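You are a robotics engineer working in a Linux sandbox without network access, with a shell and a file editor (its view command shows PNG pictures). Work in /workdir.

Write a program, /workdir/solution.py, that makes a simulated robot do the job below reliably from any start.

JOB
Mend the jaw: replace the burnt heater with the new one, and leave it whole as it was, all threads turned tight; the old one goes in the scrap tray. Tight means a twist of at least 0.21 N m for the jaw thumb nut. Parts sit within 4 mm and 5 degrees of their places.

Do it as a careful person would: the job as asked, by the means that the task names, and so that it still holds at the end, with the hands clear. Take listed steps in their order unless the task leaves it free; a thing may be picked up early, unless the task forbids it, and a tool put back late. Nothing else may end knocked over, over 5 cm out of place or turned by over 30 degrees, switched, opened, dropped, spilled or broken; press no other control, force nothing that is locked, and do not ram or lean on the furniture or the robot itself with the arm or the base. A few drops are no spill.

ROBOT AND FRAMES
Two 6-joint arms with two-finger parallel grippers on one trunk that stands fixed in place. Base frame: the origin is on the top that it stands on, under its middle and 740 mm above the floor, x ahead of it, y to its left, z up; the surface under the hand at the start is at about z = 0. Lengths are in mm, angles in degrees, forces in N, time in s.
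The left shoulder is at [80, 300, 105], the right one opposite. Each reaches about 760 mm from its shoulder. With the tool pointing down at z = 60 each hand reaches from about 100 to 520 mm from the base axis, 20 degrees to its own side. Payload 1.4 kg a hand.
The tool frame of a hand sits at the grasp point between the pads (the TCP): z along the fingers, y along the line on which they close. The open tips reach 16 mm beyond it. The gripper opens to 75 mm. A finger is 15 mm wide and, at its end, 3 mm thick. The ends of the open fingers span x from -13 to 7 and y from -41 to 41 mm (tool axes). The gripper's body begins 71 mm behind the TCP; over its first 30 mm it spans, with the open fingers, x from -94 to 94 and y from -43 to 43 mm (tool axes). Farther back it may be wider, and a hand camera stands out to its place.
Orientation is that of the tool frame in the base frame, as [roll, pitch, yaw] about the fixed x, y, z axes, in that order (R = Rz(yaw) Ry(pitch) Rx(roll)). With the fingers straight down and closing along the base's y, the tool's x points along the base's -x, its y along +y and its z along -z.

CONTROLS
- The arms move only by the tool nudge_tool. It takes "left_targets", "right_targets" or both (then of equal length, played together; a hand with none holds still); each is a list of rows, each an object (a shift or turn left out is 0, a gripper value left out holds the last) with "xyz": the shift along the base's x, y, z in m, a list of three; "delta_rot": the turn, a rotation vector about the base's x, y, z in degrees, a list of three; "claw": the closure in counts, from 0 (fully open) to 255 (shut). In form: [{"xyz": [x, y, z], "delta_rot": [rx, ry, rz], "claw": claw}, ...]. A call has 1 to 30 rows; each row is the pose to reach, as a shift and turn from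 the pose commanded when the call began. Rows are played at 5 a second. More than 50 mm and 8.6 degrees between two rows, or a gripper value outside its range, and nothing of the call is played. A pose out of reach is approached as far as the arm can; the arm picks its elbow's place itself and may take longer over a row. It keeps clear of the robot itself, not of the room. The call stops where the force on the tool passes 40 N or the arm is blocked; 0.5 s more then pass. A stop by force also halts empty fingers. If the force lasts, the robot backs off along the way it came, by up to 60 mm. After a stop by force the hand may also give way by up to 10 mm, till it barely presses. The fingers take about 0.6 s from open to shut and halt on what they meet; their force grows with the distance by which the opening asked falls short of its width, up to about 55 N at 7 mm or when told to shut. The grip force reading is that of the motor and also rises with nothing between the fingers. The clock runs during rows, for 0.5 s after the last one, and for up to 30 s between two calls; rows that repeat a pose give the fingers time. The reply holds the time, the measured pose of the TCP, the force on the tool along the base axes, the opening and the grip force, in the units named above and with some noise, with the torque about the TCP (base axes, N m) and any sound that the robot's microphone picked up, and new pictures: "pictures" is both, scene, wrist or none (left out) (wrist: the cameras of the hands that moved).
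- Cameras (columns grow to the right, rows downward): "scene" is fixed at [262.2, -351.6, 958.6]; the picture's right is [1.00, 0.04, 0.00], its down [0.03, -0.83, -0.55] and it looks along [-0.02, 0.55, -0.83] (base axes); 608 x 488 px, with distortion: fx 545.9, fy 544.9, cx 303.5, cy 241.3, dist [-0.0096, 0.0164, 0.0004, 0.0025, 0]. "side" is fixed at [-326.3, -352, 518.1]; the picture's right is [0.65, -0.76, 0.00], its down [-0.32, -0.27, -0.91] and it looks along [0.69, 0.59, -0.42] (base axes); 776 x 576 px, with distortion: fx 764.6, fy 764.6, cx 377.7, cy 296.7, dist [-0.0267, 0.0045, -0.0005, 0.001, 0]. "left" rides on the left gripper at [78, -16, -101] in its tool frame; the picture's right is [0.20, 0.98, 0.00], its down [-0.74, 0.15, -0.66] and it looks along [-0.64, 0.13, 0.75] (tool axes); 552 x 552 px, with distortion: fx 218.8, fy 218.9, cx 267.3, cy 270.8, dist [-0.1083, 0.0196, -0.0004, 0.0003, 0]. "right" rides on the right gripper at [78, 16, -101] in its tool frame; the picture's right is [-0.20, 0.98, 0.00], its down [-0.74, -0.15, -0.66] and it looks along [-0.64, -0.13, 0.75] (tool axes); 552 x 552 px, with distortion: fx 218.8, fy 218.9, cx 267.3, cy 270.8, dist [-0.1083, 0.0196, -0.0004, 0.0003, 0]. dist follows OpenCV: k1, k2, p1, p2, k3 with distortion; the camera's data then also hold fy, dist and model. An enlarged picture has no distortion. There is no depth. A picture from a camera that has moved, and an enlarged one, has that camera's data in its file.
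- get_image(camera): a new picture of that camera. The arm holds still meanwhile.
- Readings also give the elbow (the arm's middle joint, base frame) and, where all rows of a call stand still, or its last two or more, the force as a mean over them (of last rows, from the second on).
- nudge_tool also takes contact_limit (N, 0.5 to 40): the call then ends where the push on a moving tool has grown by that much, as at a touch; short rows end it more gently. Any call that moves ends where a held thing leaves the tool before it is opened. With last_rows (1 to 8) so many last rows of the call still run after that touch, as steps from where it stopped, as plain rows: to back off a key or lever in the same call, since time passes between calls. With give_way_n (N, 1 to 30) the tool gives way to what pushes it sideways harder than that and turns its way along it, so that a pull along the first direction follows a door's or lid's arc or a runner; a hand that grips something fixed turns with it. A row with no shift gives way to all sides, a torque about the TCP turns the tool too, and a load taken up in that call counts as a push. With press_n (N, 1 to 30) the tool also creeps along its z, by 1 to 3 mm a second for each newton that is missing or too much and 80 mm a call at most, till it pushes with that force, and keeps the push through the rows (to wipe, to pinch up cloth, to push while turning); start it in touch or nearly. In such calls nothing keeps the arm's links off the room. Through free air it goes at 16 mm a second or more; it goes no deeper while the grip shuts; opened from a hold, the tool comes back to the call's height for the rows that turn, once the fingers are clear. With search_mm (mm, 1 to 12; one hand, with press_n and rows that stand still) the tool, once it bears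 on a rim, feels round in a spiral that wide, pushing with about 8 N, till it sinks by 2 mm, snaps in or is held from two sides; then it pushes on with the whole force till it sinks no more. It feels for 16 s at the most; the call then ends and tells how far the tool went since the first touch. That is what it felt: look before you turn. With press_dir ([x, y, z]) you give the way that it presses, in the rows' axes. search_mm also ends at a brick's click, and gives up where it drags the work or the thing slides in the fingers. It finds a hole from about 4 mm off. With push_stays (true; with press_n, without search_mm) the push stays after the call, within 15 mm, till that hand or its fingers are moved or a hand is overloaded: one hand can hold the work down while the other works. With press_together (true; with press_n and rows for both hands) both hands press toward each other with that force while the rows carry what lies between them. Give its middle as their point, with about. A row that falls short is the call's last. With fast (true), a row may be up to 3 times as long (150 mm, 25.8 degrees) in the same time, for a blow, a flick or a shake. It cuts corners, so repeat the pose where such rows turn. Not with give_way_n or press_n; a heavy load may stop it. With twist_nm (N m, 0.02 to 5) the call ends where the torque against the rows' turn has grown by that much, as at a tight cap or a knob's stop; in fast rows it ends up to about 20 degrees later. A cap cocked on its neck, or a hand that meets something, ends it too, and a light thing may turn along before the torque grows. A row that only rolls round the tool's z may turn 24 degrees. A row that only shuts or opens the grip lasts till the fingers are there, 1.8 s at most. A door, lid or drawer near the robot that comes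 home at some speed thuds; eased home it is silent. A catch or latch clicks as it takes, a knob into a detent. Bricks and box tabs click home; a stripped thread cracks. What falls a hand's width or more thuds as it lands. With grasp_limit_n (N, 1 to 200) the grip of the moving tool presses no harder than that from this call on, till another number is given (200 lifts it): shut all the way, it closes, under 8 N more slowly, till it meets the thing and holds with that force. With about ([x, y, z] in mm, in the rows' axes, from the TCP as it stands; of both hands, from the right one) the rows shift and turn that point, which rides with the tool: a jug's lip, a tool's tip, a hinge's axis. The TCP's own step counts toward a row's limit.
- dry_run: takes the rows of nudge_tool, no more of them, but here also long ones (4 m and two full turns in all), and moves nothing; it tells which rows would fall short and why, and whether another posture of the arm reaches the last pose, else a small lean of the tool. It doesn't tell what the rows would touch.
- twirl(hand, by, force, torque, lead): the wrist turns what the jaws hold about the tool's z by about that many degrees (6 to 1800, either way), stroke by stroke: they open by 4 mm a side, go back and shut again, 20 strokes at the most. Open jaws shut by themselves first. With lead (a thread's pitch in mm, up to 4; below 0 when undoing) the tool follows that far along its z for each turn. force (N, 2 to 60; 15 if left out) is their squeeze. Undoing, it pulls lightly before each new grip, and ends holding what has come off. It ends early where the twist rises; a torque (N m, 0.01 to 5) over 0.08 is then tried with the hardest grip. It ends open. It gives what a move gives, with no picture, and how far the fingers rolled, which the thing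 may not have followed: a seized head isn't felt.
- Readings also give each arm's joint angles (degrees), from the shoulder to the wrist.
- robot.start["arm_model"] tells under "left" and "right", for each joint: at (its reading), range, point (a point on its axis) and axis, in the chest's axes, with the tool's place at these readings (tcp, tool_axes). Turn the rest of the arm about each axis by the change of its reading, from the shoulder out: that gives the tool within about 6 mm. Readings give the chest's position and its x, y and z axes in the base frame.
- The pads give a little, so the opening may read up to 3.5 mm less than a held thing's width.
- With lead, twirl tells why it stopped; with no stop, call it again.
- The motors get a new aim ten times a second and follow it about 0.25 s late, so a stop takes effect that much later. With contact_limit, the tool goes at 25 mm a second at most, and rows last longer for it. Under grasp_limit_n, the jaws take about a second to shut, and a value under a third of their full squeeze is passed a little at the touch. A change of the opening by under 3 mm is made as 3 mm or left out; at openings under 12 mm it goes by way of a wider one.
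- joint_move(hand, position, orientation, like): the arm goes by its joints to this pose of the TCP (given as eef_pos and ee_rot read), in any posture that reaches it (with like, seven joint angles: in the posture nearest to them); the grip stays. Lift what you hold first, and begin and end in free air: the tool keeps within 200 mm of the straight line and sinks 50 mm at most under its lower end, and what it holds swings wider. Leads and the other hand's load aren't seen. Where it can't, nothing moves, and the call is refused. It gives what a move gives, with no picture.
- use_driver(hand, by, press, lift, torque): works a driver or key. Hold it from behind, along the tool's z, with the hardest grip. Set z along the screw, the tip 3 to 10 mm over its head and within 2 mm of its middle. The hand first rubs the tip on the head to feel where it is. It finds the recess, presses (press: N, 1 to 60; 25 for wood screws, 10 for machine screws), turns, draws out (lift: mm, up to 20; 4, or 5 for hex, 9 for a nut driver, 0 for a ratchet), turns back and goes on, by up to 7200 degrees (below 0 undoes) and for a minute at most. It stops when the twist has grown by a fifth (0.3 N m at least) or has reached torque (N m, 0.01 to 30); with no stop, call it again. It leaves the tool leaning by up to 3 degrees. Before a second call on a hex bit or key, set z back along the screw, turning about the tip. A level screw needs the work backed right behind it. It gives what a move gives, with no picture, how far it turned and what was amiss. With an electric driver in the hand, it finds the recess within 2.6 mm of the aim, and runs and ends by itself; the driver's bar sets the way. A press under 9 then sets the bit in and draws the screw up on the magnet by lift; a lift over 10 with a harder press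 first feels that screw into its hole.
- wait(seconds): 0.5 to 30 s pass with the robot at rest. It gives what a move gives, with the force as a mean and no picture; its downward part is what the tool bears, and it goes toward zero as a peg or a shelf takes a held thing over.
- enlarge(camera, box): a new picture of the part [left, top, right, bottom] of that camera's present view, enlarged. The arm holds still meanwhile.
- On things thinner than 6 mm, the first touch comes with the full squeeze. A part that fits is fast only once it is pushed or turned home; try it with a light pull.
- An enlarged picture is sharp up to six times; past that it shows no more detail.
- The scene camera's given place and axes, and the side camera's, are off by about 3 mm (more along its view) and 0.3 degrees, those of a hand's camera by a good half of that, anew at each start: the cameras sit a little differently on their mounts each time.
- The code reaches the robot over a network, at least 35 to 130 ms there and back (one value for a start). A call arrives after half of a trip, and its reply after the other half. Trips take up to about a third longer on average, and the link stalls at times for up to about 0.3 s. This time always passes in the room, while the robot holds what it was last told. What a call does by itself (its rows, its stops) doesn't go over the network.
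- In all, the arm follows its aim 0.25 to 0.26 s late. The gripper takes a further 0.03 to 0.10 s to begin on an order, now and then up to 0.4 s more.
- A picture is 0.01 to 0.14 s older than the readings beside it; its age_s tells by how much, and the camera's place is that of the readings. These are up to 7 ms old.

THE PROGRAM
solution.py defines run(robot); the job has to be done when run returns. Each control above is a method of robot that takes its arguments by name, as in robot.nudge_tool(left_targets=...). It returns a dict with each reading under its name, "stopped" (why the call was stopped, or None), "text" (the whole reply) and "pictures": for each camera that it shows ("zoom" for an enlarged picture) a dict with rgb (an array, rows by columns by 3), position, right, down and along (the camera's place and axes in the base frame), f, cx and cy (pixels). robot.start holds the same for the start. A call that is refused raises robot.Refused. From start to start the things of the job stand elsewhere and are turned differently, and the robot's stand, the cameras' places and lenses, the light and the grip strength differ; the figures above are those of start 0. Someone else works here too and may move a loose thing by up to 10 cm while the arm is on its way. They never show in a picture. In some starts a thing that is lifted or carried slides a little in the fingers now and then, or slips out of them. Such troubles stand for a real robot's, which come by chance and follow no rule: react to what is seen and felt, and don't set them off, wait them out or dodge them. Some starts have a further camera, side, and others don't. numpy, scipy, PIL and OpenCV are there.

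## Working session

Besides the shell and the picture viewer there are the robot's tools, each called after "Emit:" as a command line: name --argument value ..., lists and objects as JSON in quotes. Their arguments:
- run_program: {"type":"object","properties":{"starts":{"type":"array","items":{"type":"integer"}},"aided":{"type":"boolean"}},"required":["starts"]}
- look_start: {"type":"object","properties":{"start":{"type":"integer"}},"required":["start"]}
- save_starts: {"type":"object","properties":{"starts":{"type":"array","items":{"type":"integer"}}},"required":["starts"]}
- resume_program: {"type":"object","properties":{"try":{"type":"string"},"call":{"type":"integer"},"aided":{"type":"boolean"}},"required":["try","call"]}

Start 0 reads:
clock: 0.0
left_eef_pos: [398.4, 296.8, 131.2]
left_ee_rot: [-179.7, 0.1, -179.9]
left_force: [0.2, 0.6, 0.7]
left_torque: [-0.01, 0.02, -0.01]
left_gripper_width: 75.0
left_grasp_force: 0.1
left_joint angles: [0.3, 24.8, 0.0, 72.8, 82.2, 89.7, 0.4]
left_elbow: [191.0, 299.0, 344.9]
right_eef_pos: [307.6, -297.6, 130.5]
right_ee_rot: [179.7, 0.1, 179.6]
right_force: [0.1, 1.5, -0.3]
right_torque: [-0.03, 0.01, 0.02]
right_gripper_width: 75.0
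right_grasp_force: 0.2
right_joint angles: [0.3, 4.1, 0.0, 99.1, 76.7, 89.7, 0.6]
right_elbow: [99.0, -299.8, 368.1]
chest position: [0.1, -0.0, 104.9]
chest axes: [[1.0, 0.0, 0.0], [0.0, 1.0, 0.0], [0.0, 0.0, 1.0]]
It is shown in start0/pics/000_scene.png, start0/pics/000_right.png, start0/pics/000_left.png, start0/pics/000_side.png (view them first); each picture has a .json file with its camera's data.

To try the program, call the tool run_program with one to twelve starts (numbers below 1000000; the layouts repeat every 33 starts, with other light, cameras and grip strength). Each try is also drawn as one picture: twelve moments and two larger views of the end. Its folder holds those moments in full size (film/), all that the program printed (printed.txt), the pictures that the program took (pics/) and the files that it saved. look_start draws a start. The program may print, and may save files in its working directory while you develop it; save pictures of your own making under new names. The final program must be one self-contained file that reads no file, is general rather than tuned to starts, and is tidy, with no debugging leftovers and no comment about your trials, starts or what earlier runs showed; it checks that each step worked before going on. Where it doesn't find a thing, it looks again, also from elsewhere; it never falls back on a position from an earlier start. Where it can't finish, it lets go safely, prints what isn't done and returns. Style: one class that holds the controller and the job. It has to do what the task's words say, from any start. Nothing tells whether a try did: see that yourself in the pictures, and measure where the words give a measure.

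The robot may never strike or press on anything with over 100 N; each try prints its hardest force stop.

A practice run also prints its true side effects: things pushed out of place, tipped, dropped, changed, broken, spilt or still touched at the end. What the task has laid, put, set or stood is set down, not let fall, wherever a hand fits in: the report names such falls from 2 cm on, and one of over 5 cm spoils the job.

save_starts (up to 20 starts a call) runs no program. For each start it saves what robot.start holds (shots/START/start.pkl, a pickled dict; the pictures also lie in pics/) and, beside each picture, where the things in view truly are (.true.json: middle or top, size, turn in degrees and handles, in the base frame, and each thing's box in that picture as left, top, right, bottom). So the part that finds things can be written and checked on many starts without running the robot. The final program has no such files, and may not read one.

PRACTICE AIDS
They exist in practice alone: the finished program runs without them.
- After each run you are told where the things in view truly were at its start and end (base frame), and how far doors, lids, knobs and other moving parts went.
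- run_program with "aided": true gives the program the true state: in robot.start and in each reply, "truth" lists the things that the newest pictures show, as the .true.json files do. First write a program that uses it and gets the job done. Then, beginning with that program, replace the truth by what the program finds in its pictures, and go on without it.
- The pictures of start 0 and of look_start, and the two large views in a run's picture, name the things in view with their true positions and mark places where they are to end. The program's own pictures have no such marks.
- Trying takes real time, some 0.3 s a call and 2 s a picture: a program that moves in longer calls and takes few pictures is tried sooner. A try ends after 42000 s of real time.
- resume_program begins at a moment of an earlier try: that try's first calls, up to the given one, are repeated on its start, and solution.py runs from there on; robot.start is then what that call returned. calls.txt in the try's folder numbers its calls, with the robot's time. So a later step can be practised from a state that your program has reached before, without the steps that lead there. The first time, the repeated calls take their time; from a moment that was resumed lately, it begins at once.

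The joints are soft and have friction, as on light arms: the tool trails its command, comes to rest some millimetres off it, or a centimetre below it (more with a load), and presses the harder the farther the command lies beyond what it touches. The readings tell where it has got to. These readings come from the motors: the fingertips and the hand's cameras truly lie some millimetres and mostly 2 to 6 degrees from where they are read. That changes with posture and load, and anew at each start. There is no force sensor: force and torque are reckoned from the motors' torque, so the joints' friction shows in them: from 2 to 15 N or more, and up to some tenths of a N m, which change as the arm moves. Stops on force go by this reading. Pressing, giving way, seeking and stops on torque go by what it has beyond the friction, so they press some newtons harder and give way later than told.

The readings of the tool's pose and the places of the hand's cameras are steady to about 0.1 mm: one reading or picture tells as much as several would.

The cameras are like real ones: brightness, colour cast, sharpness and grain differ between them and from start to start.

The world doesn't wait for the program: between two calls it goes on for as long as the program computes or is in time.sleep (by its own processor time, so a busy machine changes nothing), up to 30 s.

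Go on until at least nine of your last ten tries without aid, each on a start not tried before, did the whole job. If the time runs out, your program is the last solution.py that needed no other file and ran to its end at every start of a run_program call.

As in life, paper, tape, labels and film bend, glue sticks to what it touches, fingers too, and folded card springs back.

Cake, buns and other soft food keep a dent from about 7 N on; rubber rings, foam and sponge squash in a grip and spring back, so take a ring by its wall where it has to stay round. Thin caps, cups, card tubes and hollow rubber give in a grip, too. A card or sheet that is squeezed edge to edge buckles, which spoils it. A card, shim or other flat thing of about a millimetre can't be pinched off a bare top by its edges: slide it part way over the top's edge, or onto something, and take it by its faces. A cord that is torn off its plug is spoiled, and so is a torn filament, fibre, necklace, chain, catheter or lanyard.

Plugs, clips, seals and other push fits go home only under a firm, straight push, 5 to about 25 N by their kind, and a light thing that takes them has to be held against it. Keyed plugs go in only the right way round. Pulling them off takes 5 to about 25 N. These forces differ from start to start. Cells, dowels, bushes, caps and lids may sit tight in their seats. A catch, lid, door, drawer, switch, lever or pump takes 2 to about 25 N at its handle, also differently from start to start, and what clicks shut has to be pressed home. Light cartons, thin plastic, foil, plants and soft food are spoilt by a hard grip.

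```bash
cd /workdir; ls -laR . | head -50; cat start0/pics/*.json; python3 -c "import cv2, scipy, numpy; print(cv2.__version__, scipy.__version__, numpy.__version__)"; nproc; free -g
```

```text
.:
total 16
drwxr-xr-x  4 agent agent 4096 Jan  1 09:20 .
drwxr-xr-x 22 root  root  4096 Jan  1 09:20 ..
drwxr-xr-x  2 agent agent 4096 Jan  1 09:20 pics
drwxr-xr-x  3 agent agent 4096 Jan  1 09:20 start0

./pics:
total 8
drwxr-xr-x 2 agent agent 4096 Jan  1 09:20 .
drwxr-xr-x 4 agent agent 4096 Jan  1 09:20 ..

./start0:
total 12
drwxr-xr-x 3 agent agent 4096 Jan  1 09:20 .
drwxr-xr-x 4 agent agent 4096 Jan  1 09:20 ..
drwxr-xr-x 2 agent agent 4096 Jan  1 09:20 pics

./start0/pics:
total 1968
drwxr-xr-x 2 agent agent   4096 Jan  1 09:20 .
drwxr-xr-x 3 agent agent   4096 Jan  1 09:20 ..
-rw-r--r-- 1 agent agent    273 Jan  1  1970 000_left.json
-rw-r--r-- 1 agent agent 483103 Jan  1  1970 000_left.png
-rw-r--r-- 1 agent agent    275 Jan  1  1970 000_right.json
-rw-r--r-- 1 agent agent 399380 Jan  1  1970 000_right.png
-rw-r--r-- 1 agent agent    271 Jan  1  1970 000_scene.json
-rw-r--r-- 1 agent agent 454623 Jan  1  1970 000_scene.png
-rw-r--r-- 1 agent agent    275 Jan  1  1970 000_side.json
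-rw-r--r-- 1 agent agent 648867 Jan  1  1970 000_side.png
{"position": [320.2, 281.1, 232.6], "right": [-0.2042, 0.9789, -0.005], "down": [0.7374, 0.1572, 0.6569], "along": [0.6439, 0.1305, -0.7539], "f": 218.8, "cx": 267.3, "cy": 270.8, "fy": 218.9, "dist": [-0.1083, 0.0196, -0.0004, 0.0003, 0], "model": "radial", "age_s": 0.11}{"position": [230.4, -281.2, 232.1], "right": [0.2103, 0.9776, 0.0058], "down": [0.7365, -0.1623, 0.6567], "along": [0.6429, -0.1339, -0.7542], "f": 218.8, "cx": 267.3, "cy": 270.8, "fy": 218.9, "dist": [-0.1083, 0.0196, -0.0004, 0.0003, 0], "model": "radial", "age_s": 0.12}{"position": [262.2, -351.6, 958.6], "right": [0.9993, 0.037, 0.0], "down": [0.0309, -0.8337, -0.5514], "along": [-0.0204, 0.551, -0.8342], "f": 545.9, "cx": 303.5, "cy": 241.3, "fy": 544.9, "dist": [-0.0096, 0.0164, 0.0004, 0.0025, 0], "model": "radial", "age_s": 0.113}{"position": [-326.3, -352.0, 518.1], "right": [0.6518, -0.7584, 0.0], "down": [-0.3171, -0.2726, -0.9084], "along": [0.6889, 0.5921, -0.4181], "f": 764.6, "cx": 377.7, "cy": 296.7, "fy": 764.6, "dist": [-0.0267, 0.0045, -0.0005, 0.001, 0], "model": "radial", "age_s": 0.095}4.12.0 1.16.1 2.3.5
2
               total        used        free      shared  buff/cache   available
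Mem:               3           0           3           0           0           3
Swap:              0           0           0
```

View /workdir/start0/pics/000_scene.png

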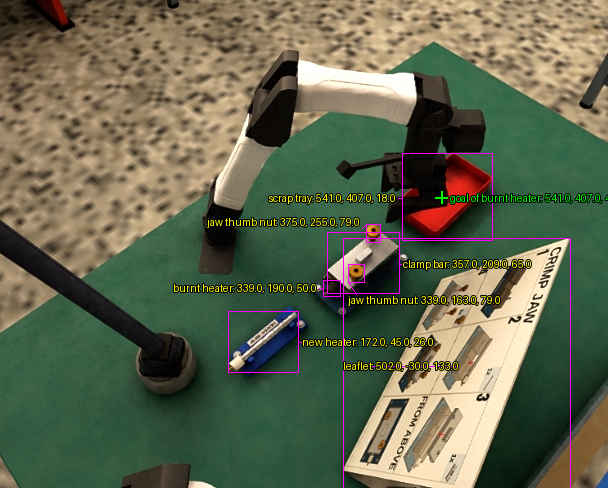

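View /workdir/start0/pics/000_right.png

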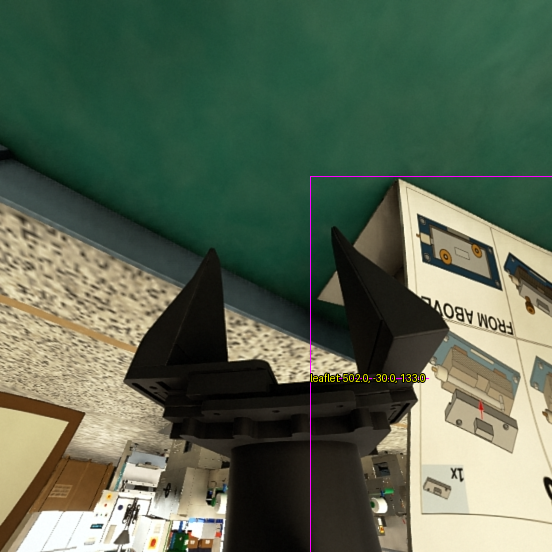

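View /workdir/start0/pics/000_left.png

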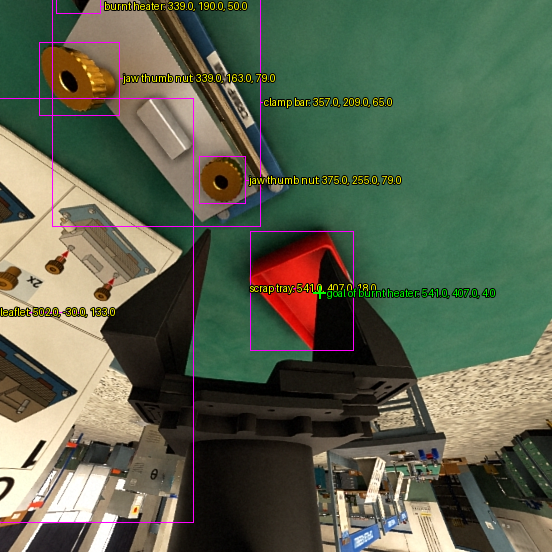

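View /workdir/start0/pics/000_side.png

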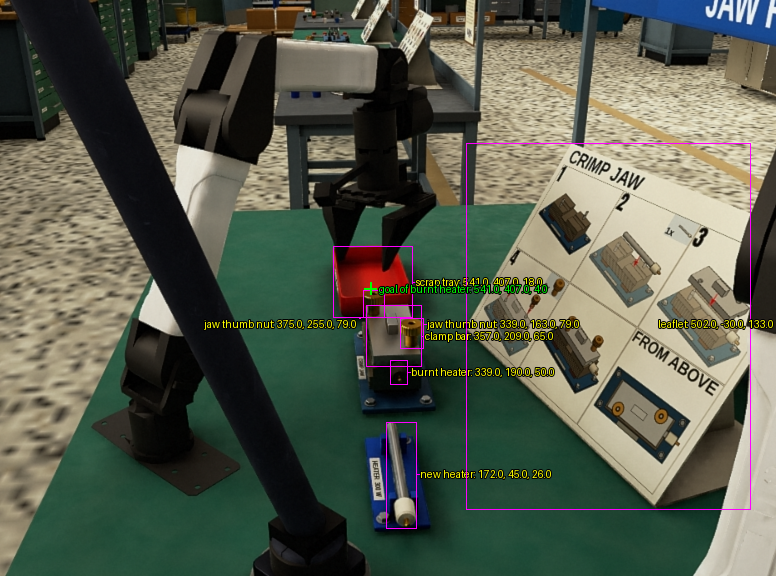

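Emit:
save_starts --starts '[0,1,2,3,4,5,6,7,8,9,10,11,12,13,14,15,16,17,18,19]'

```text
shots/0: start.pkl, pics/000_scene.true.json, pics/000_right.true.json, pics/000_left.true.json, pics/000_side.true.json
shots/1: start.pkl, pics/000_scene.true.json, pics/000_right.true.json, pics/000_left.true.json, pics/000_side.true.json
shots/2: start.pkl, pics/000_scene.true.json, pics/000_right.true.json, pics/000_left.true.json, pics/000_side.true.json
shots/3: start.pkl, pics/000_scene.true.json, pics/000_right.true.json, pics/000_left.true.json, pics/000_side.true.json
shots/4: start.pkl, pics/000_scene.true.json, pics/000_right.true.json, pics/000_left.true.json, pics/000_side.true.json
shots/5: start.pkl, pics/000_scene.true.json, pics/000_right.true.json, pics/000_left.true.json, pics/000_side.true.json
shots/6: start.pkl, pics/000_scene.true.json, pics/000_right.true.json, pics/000_left.true.json, pics/000_side.true.json
shots/7: start.pkl, pics/000_scene.true.json, pics/000_right.true.json, pics/000_left.true.json, pics/000_side.true.json
shots/8: start.pkl, pics/000_scene.true.json, pics/000_right.true.json, pics/000_left.true.json, pics/000_side.true.json
shots/9: start.pkl, pics/000_scene.true.json, pics/000_right.true.json, pics/000_left.true.json, pics/000_side.true.json
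shots/10: start.pkl, pics/000_scene.true.json, pics/000_right.true.json, pics/000_left.true.json, pics/000_side.true.json
shots/11: start.pkl, pics/000_scene.true.json, pics/000_right.true.json, pics/000_left.true.json, pics/000_side.true.json
shots/12: start.pkl, pics/000_scene.true.json, pics/000_right.true.json, pics/000_left.true.json, pics/000_side.true.json
shots/13: start.pkl, pics/000_scene.true.json, pics/000_right.true.json, pics/000_left.true.json, pics/000_side.true.json
shots/14: start.pkl, pics/000_scene.true.json, pics/000_right.true.json, pics/000_left.true.json, pics/000_side.true.json
shots/15: start.pkl, pics/000_scene.true.json, pics/000_right.true.json, pics/000_left.true.json, pics/000_side.true.json
start 16: the simulator could not run this start; take another
shots/17: start.pkl, pics/000_scene.true.json, pics/000_right.true.json, pics/000_left.true.json, pics/000_side.true.json
shots/18: start.pkl, pics/000_scene.true.json, pics/000_right.true.json, pics/000_left.true.json, pics/000_side.true.json
shots/19: start.pkl, pics/000_scene.true.json, pics/000_right.true.json, pics/000_left.true.json, pics/000_side.true.json
```

Emit:
look_start --start 1

```text
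clock: 0.0
left_eef_pos: [399.6, 296.9, 121.0]
left_ee_rot: [-179.6, 0.4, -179.7]
left_force: [-0.3, 0.4, -0.2]
left_torque: [0.0, 0.01, 0.02]
left_gripper_width: 75.1
left_grasp_force: 0.0
left_joint angles: [0.3, 24.7, 0.0, 75.3, 79.6, 89.6, 0.5]
left_elbow: [190.1, 298.8, 345.0]
right_eef_pos: [399.4, -298.0, 130.7]
right_ee_rot: [179.9, 0.4, 179.7]
right_force: [-0.7, 0.2, 0.4]
right_torque: [0.01, 0.02, 0.0]
right_gripper_width: 75.1
right_grasp_force: 0.0
right_joint angles: [0.2, 24.8, 0.0, 72.9, 81.9, 89.9, 0.5]
right_elbow: [191.2, -298.9, 345.0]
chest position: [-0.0, 0.0, 104.9]
chest axes: [[1.0, 0.0, 0.0], [0.0, 1.0, 0.0], [0.0, 0.0, 1.0]]
pictures: runs/002_start1/pics/000_scene.png, runs/002_start1/pics/000_right.png, runs/002_start1/pics/000_left.png, runs/002_start1/pics/000_side.png
```

Emit:
save_starts --starts '[20,21,22,23,24,25,26,27,28,29,30,31,32,33,34,35,36,49,66,67]'

```text
shots/20: start.pkl, pics/000_scene.true.json, pics/000_right.true.json, pics/000_left.true.json, pics/000_side.true.json
shots/21: start.pkl, pics/000_scene.true.json, pics/000_right.true.json, pics/000_left.true.json, pics/000_side.true.json
shots/22: start.pkl, pics/000_scene.true.json, pics/000_right.true.json, pics/000_left.true.json, pics/000_side.true.json
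shots/23: start.pkl, pics/000_scene.true.json, pics/000_right.true.json, pics/000_left.true.json, pics/000_side.true.json
shots/24: start.pkl, pics/000_scene.true.json, pics/000_right.true.json, pics/000_left.true.json, pics/000_side.true.json
shots/25: start.pkl, pics/000_scene.true.json, pics/000_right.true.json, pics/000_left.true.json, pics/000_side.true.json
shots/26: start.pkl, pics/000_scene.true.json, pics/000_right.true.json, pics/000_left.true.json, pics/000_side.true.json
shots/27: start.pkl, pics/000_scene.true.json, pics/000_right.true.json, pics/000_left.true.json, pics/000_side.true.json
shots/28: start.pkl, pics/000_scene.true.json, pics/000_right.true.json, pics/000_left.true.json, pics/000_side.true.json
shots/29: start.pkl, pics/000_scene.true.json, pics/000_right.true.json, pics/000_left.true.json, pics/000_side.true.json
shots/30: start.pkl, pics/000_scene.true.json, pics/000_right.true.json, pics/000_left.true.json, pics/000_side.true.json
shots/31: start.pkl, pics/000_scene.true.json, pics/000_right.true.json, pics/000_left.true.json, pics/000_side.true.json
shots/32: start.pkl, pics/000_scene.true.json, pics/000_right.true.json, pics/000_left.true.json, pics/000_side.true.json
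shots/33: start.pkl, pics/000_scene.true.json, pics/000_right.true.json, pics/000_left.true.json, pics/000_side.true.json
shots/34: start.pkl, pics/000_scene.true.json, pics/000_right.true.json, pics/000_left.true.json, pics/000_side.true.json
shots/35: start.pkl, pics/000_scene.true.json, pics/000_right.true.json, pics/000_left.true.json, pics/000_side.true.json
shots/36: start.pkl, pics/000_scene.true.json, pics/000_right.true.json, pics/000_left.true.json, pics/000_side.true.json
start 49: the simulator could not run this start; take another
shots/66: start.pkl, pics/000_scene.true.json, pics/000_right.true.json, pics/000_left.true.json, pics/000_side.true.json
shots/67: start.pkl, pics/000_scene.true.json, pics/000_right.true.json, pics/000_left.true.json, pics/000_side.true.json
```

```bash
cd /workdir; ls -R shots/0 runs; cat shots/0/pics/000_scene.true.json; echo; cat shots/0/pics/000_left.true.json; python3 -c "
import pickle
d=pickle.load(open('shots/0/start.pkl','rb'))
for k,v in d.items():
    if k=='pictures':
        for c,p in v.items(): print(c,{a:(b if a!='rgb' else b.shape) for a,b in p.items()})
    else: print(k,repr(v))
"
```

```text
runs:
002_start1

runs/002_start1:
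pics

runs/002_start1/pics:
000_left.json
000_left.png
000_right.json
000_right.png
000_scene.json
000_scene.png
000_side.json
000_side.png

shots/0:
pics
start.pkl

shots/0/pics:
000_left.json
000_left.png
000_left.true.json
000_right.json
000_right.png
000_right.true.json
000_scene.json
000_scene.png
000_scene.true.json
000_side.json
000_side.png
000_side.true.json
{"time_s": 0.0, "things": [{"name": "new heater", "centre": [172.0, 45.0, 26.0], "size": [19.0, 19.0, 163.0], "yaw": -45.0, "tilt": 90, "foot_top_z": [15.0, 37.0], "box": [228, 311, 298, 372]}, {"name": "clamp bar", "centre": [357.0, 209.0, 65.0], "size": [140.0, 58.0, 29.0], "yaw": -135.0, "tilt": 0, "foot_top_z": [50.0, 79.0], "box": [327, 232, 399, 293]}, {"name": "jaw thumb nut", "centre": [375.0, 255.0, 79.0], "size": [28.0, 28.0, 30.0], "yaw": -135.0, "tilt": 0, "foot_top_z": [64.0, 94.0], "box": [366, 224, 380, 242]}, {"name": "jaw thumb nut", "centre": [339.0, 163.0, 79.0], "size": [28.0, 28.0, 30.0], "yaw": -135.0, "tilt": 0, "foot_top_z": [64.0, 94.0], "box": [348, 264, 364, 282]}, {"name": "burnt heater", "centre": [339.0, 190.0, 50.0], "size": [19.0, 19.0, 163.0], "yaw": -34.0, "tilt": 90, "foot_top_z": [40.0, 59.0], "box": [323, 280, 340, 296]}, {"name": "scrap tray", "top": [541.0, 407.0, 4.0], "size": [200.0, 100.0], "yaw": -133.0}, {"name": "scrap tray", "centre": [541.0, 407.0, 18.0], "size": [210.0, 110.0, 35.0], "yaw": -133.0, "tilt": 0, "foot_top_z": [0.0, 35.0], "box": [402, 153, 492, 240]}, {"name": "leaflet", "centre": [502.0, -30.0, 133.0], "size": [420.0, 193.0, 265.0], "yaw": -119.0, "tilt": 0, "foot_top_z": [0.0, 265.0], "box": [343, 238, 570, 490]}]}
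{"time_s": 0.0, "things": [{"name": "new heater", "centre": [172.0, 45.0, 26.0], "size": [19.0, 19.0, 163.0], "yaw": -45.0, "tilt": 90, "foot_top_z": [15.0, 37.0]}, {"name": "clamp bar", "centre": [357.0, 209.0, 65.0], "size": [140.0, 58.0, 29.0], "yaw": -135.0, "tilt": 0, "foot_top_z": [50.0, 79.0], "box": [52, -21, 260, 226]}, {"name": "jaw thumb nut", "centre": [375.0, 255.0, 79.0], "size": [28.0, 28.0, 30.0], "yaw": -135.0, "tilt": 0, "foot_top_z": [64.0, 94.0], "box": [199, 156, 245, 203]}, {"name": "jaw thumb nut", "centre": [339.0, 163.0, 79.0], "size": [28.0, 28.0, 30.0], "yaw": -135.0, "tilt": 0, "foot_top_z": [64.0, 94.0], "box": [39, 42, 119, 115]}, {"name": "burnt heater", "centre": [339.0, 190.0, 50.0], "size": [19.0, 19.0, 163.0], "yaw": -34.0, "tilt": 90, "foot_top_z": [40.0, 59.0], "box": [56, -21, 100, 13]}, {"name": "scrap tray", "top": [541.0, 407.0, 4.0], "size": [200.0, 100.0], "yaw": -133.0}, {"name": "scrap tray", "centre": [541.0, 407.0, 18.0], "size": [210.0, 110.0, 35.0], "yaw": -133.0, "tilt": 0, "foot_top_z": [0.0, 35.0], "box": [250, 231, 353, 350]}, {"name": "leaflet", "centre": [502.0, -30.0, 133.0], "size": [420.0, 193.0, 265.0], "yaw": -119.0, "tilt": 0, "foot_top_z": [0.0, 265.0], "box": [-30, 98, 193, 522]}]}stopped None
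text 'clock: 0.0\nleft_eef_pos: [398.4, 296.8, 131.2]\nleft_ee_rot: [-179.7, 0.1, -179.9]\nleft_force: [0.2, 0.6, 0.7]\nleft_torque: [-0.01, 0.02, -0.01]\nleft_gripper_width: 75.0\nleft_grasp_force: 0.1\nleft_joint angles: [0.3, 24.8, 0.0, 72.8, 82.2, 89.7, 0.4]\nleft_elbow: [191.0, 299.0, 344.9]\nright_eef_pos: [307.6, -297.6, 130.5]\nright_ee_rot: [179.7, 0.1, 179.6]\nright_force: [0.1, 1.5, -0.3]\nright_torque: [-0.03, 0.01, 0.02]\nright_gripper_width: 75.0\nright_grasp_force: 0.2\nright_joint angles: [0.3, 4.1, 0.0, 99.1, 76.7, 89.7, 0.6]\nright_elbow: [99.0, -299.8, 368.1]\nchest position: [0.1, -0.0, 104.9]\nchest axes: [[1.0, 0.0, 0.0], [0.0, 1.0, 0.0], [0.0, 0.0, 1.0]]'
clock 0.0
left_eef_pos [398.4, 296.8, 131.2]
left_ee_rot [-179.7, 0.1, -179.9]
left_force [0.2, 0.6, 0.7]
left_torque [-0.01, 0.02, -0.01]
left_gripper_width 75.0
left_grasp_force 0.1
left_joint angles [0.3, 24.8, 0.0, 72.8, 82.2, 89.7, 0.4]
left_elbow [191.0, 299.0, 344.9]
right_eef_pos [307.6, -297.6, 130.5]
right_ee_rot [179.7, 0.1, 179.6]
right_force [0.1, 1.5, -0.3]
right_torque [-0.03, 0.01, 0.02]
right_gripper_width 75.0
right_grasp_force 0.2
right_joint angles [0.3, 4.1, 0.0, 99.1, 76.7, 89.7, 0.6]
right_elbow [99.0, -299.8, 368.1]
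chest position [0.1, -0.0, 104.9]
chest axes [[1.0, 0.0, 0.0], [0.0, 1.0, 0.0], [0.0, 0.0, 1.0]]
scene {'position': array([ 262.2, -351.6,  958.6]), 'right': array([0.9993, 0.037 , 0.    ]), 'down': array([ 0.0309, -0.8337, -0.5514]), 'along': array([-0.0204,  0.551 , -0.8342]), 'f': 545.9, 'cx': 303.5, 'cy': 241.3, 'fy': 544.9, 'dist': array([-0.0096,  0.0164,  0.0004,  0.0025,  0.    ]), 'model': 'radial', 'age_s': 0.113, 'rgb': (488, 608, 3)}
right {'position': array([ 230.4, -281.2,  232.1]), 'right': array([0.2103, 0.9776, 0.0058]), 'down': array([ 0.7365, -0.1623,  0.6567]), 'along': array([ 0.6429, -0.1339, -0.7542]), 'f': 218.8, 'cx': 267.3, 'cy': 270.8, 'fy': 218.9, 'dist': array([-0.1083,  0.0196, -0.0004,  0.0003,  0.    ]), 'model': 'radial', 'age_s': 0.12, 'rgb': (552, 552, 3)}
left {'position': array([320.2, 281.1, 232.6]), 'right': array([-0.2042,  0.9789, -0.005 ]), 'down': array([0.7374, 0.1572, 0.6569]), 'along': array([ 0.6439,  0.1305, -0.7539]), 'f': 218.8, 'cx': 267.3, 'cy': 270.8, 'fy': 218.9, 'dist': array([-0.1083,  0.0196, -0.0004,  0.0003,  0.    ]), 'model': 'radial', 'age_s': 0.11, 'rgb': (552, 552, 3)}
side {'position': array([-326.3, -352. ,  518.1]), 'right': array([ 0.6518, -0.7584,  0.    ]), 'down': array([-0.3171, -0.2726, -0.9084]), 'along': array([ 0.6889,  0.5921, -0.4181]), 'f': 764.6, 'cx': 377.7, 'cy': 296.7, 'fy': 764.6, 'dist': array([-0.0267,  0.0045, -0.0005,  0.001 ,  0.    ]), 'model': 'radial', 'age_s': 0.095, 'rgb': (576, 776, 3)}
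arm_model {'left': {'at': [0.3, 24.85, 0.01, 72.77, 82.23, 89.67, 0.43], 'range': [[-148.0, 173.0], [-88.0, 118.0], [0.0, 0.0], [2.0, 175.0], [-88.0, 88.0], [2.0, 178.0], [-118.0, 118.0]], 'point': [[60.0, 300.0, -40.9], [80.0, 299.9, 0.0], [80.0, 299.9, 0.0], [190.9, 299.3, 239.6], [441.7, 298.0, 266.6], [481.4, 297.8, 192.7], [442.0, 297.8, 157.3]], 'axis': [[0.0, 0.0, -1.0], [0.0053, 1.0, 0.0], [0.0, 0.0, 0.0], [0.0053, 1.0, 0.0], [0.0053, 1.0, 0.0], [1.0, -0.0053, 0.0025], [-0.0024, 0.0057, 1.0]], 'slides': [False, False, False, False, False, False, False], 'tcp': [398.3, 296.9, 26.2], 'tool_axes': [[-1.0, -0.0023, -0.0024], [-0.0023, 1.0, -0.0057], [0.0024, -0.0057, -1.0]]}, 'right': {'at': [0.26, 4.08, 0.0, 99.07, 76.71, 89.74, 0.65], 'range': [[-148.0, 173.0], [-88.0, 118.0], [0.0, 0.0], [2.0, 175.0], [-88.0, 88.0], [2.0, 178.0], [-118.0, 118.0]], 'point': [[60.0, -300.0, -40.9], [80.0, -299.9, 0.0], [80.0, -299.9, 0.0], [98.8, -299.8, 263.4], [351.0, -298.6, 266.0], [390.7, -298.5, 192.1], [351.3, -298.5, 156.7]], 'axis': [[0.0, 0.0, 1.0], [-0.0046, 1.0, 0.0], [0.0, 0.0, 0.0], [-0.0046, 1.0, 0.0], [-0.0046, 1.0, 0.0], [-1.0, -0.0046, -0.0025], [0.0025, 0.0046, -1.0]], 'slides': [False, False, False, False, False, False, False], 'tcp': [307.6, -297.6, 25.6], 'tool_axes': [[-1.0, 0.0068, -0.0024], [0.0068, 1.0, 0.0046], [0.0025, 0.0046, -1.0]]}}
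```

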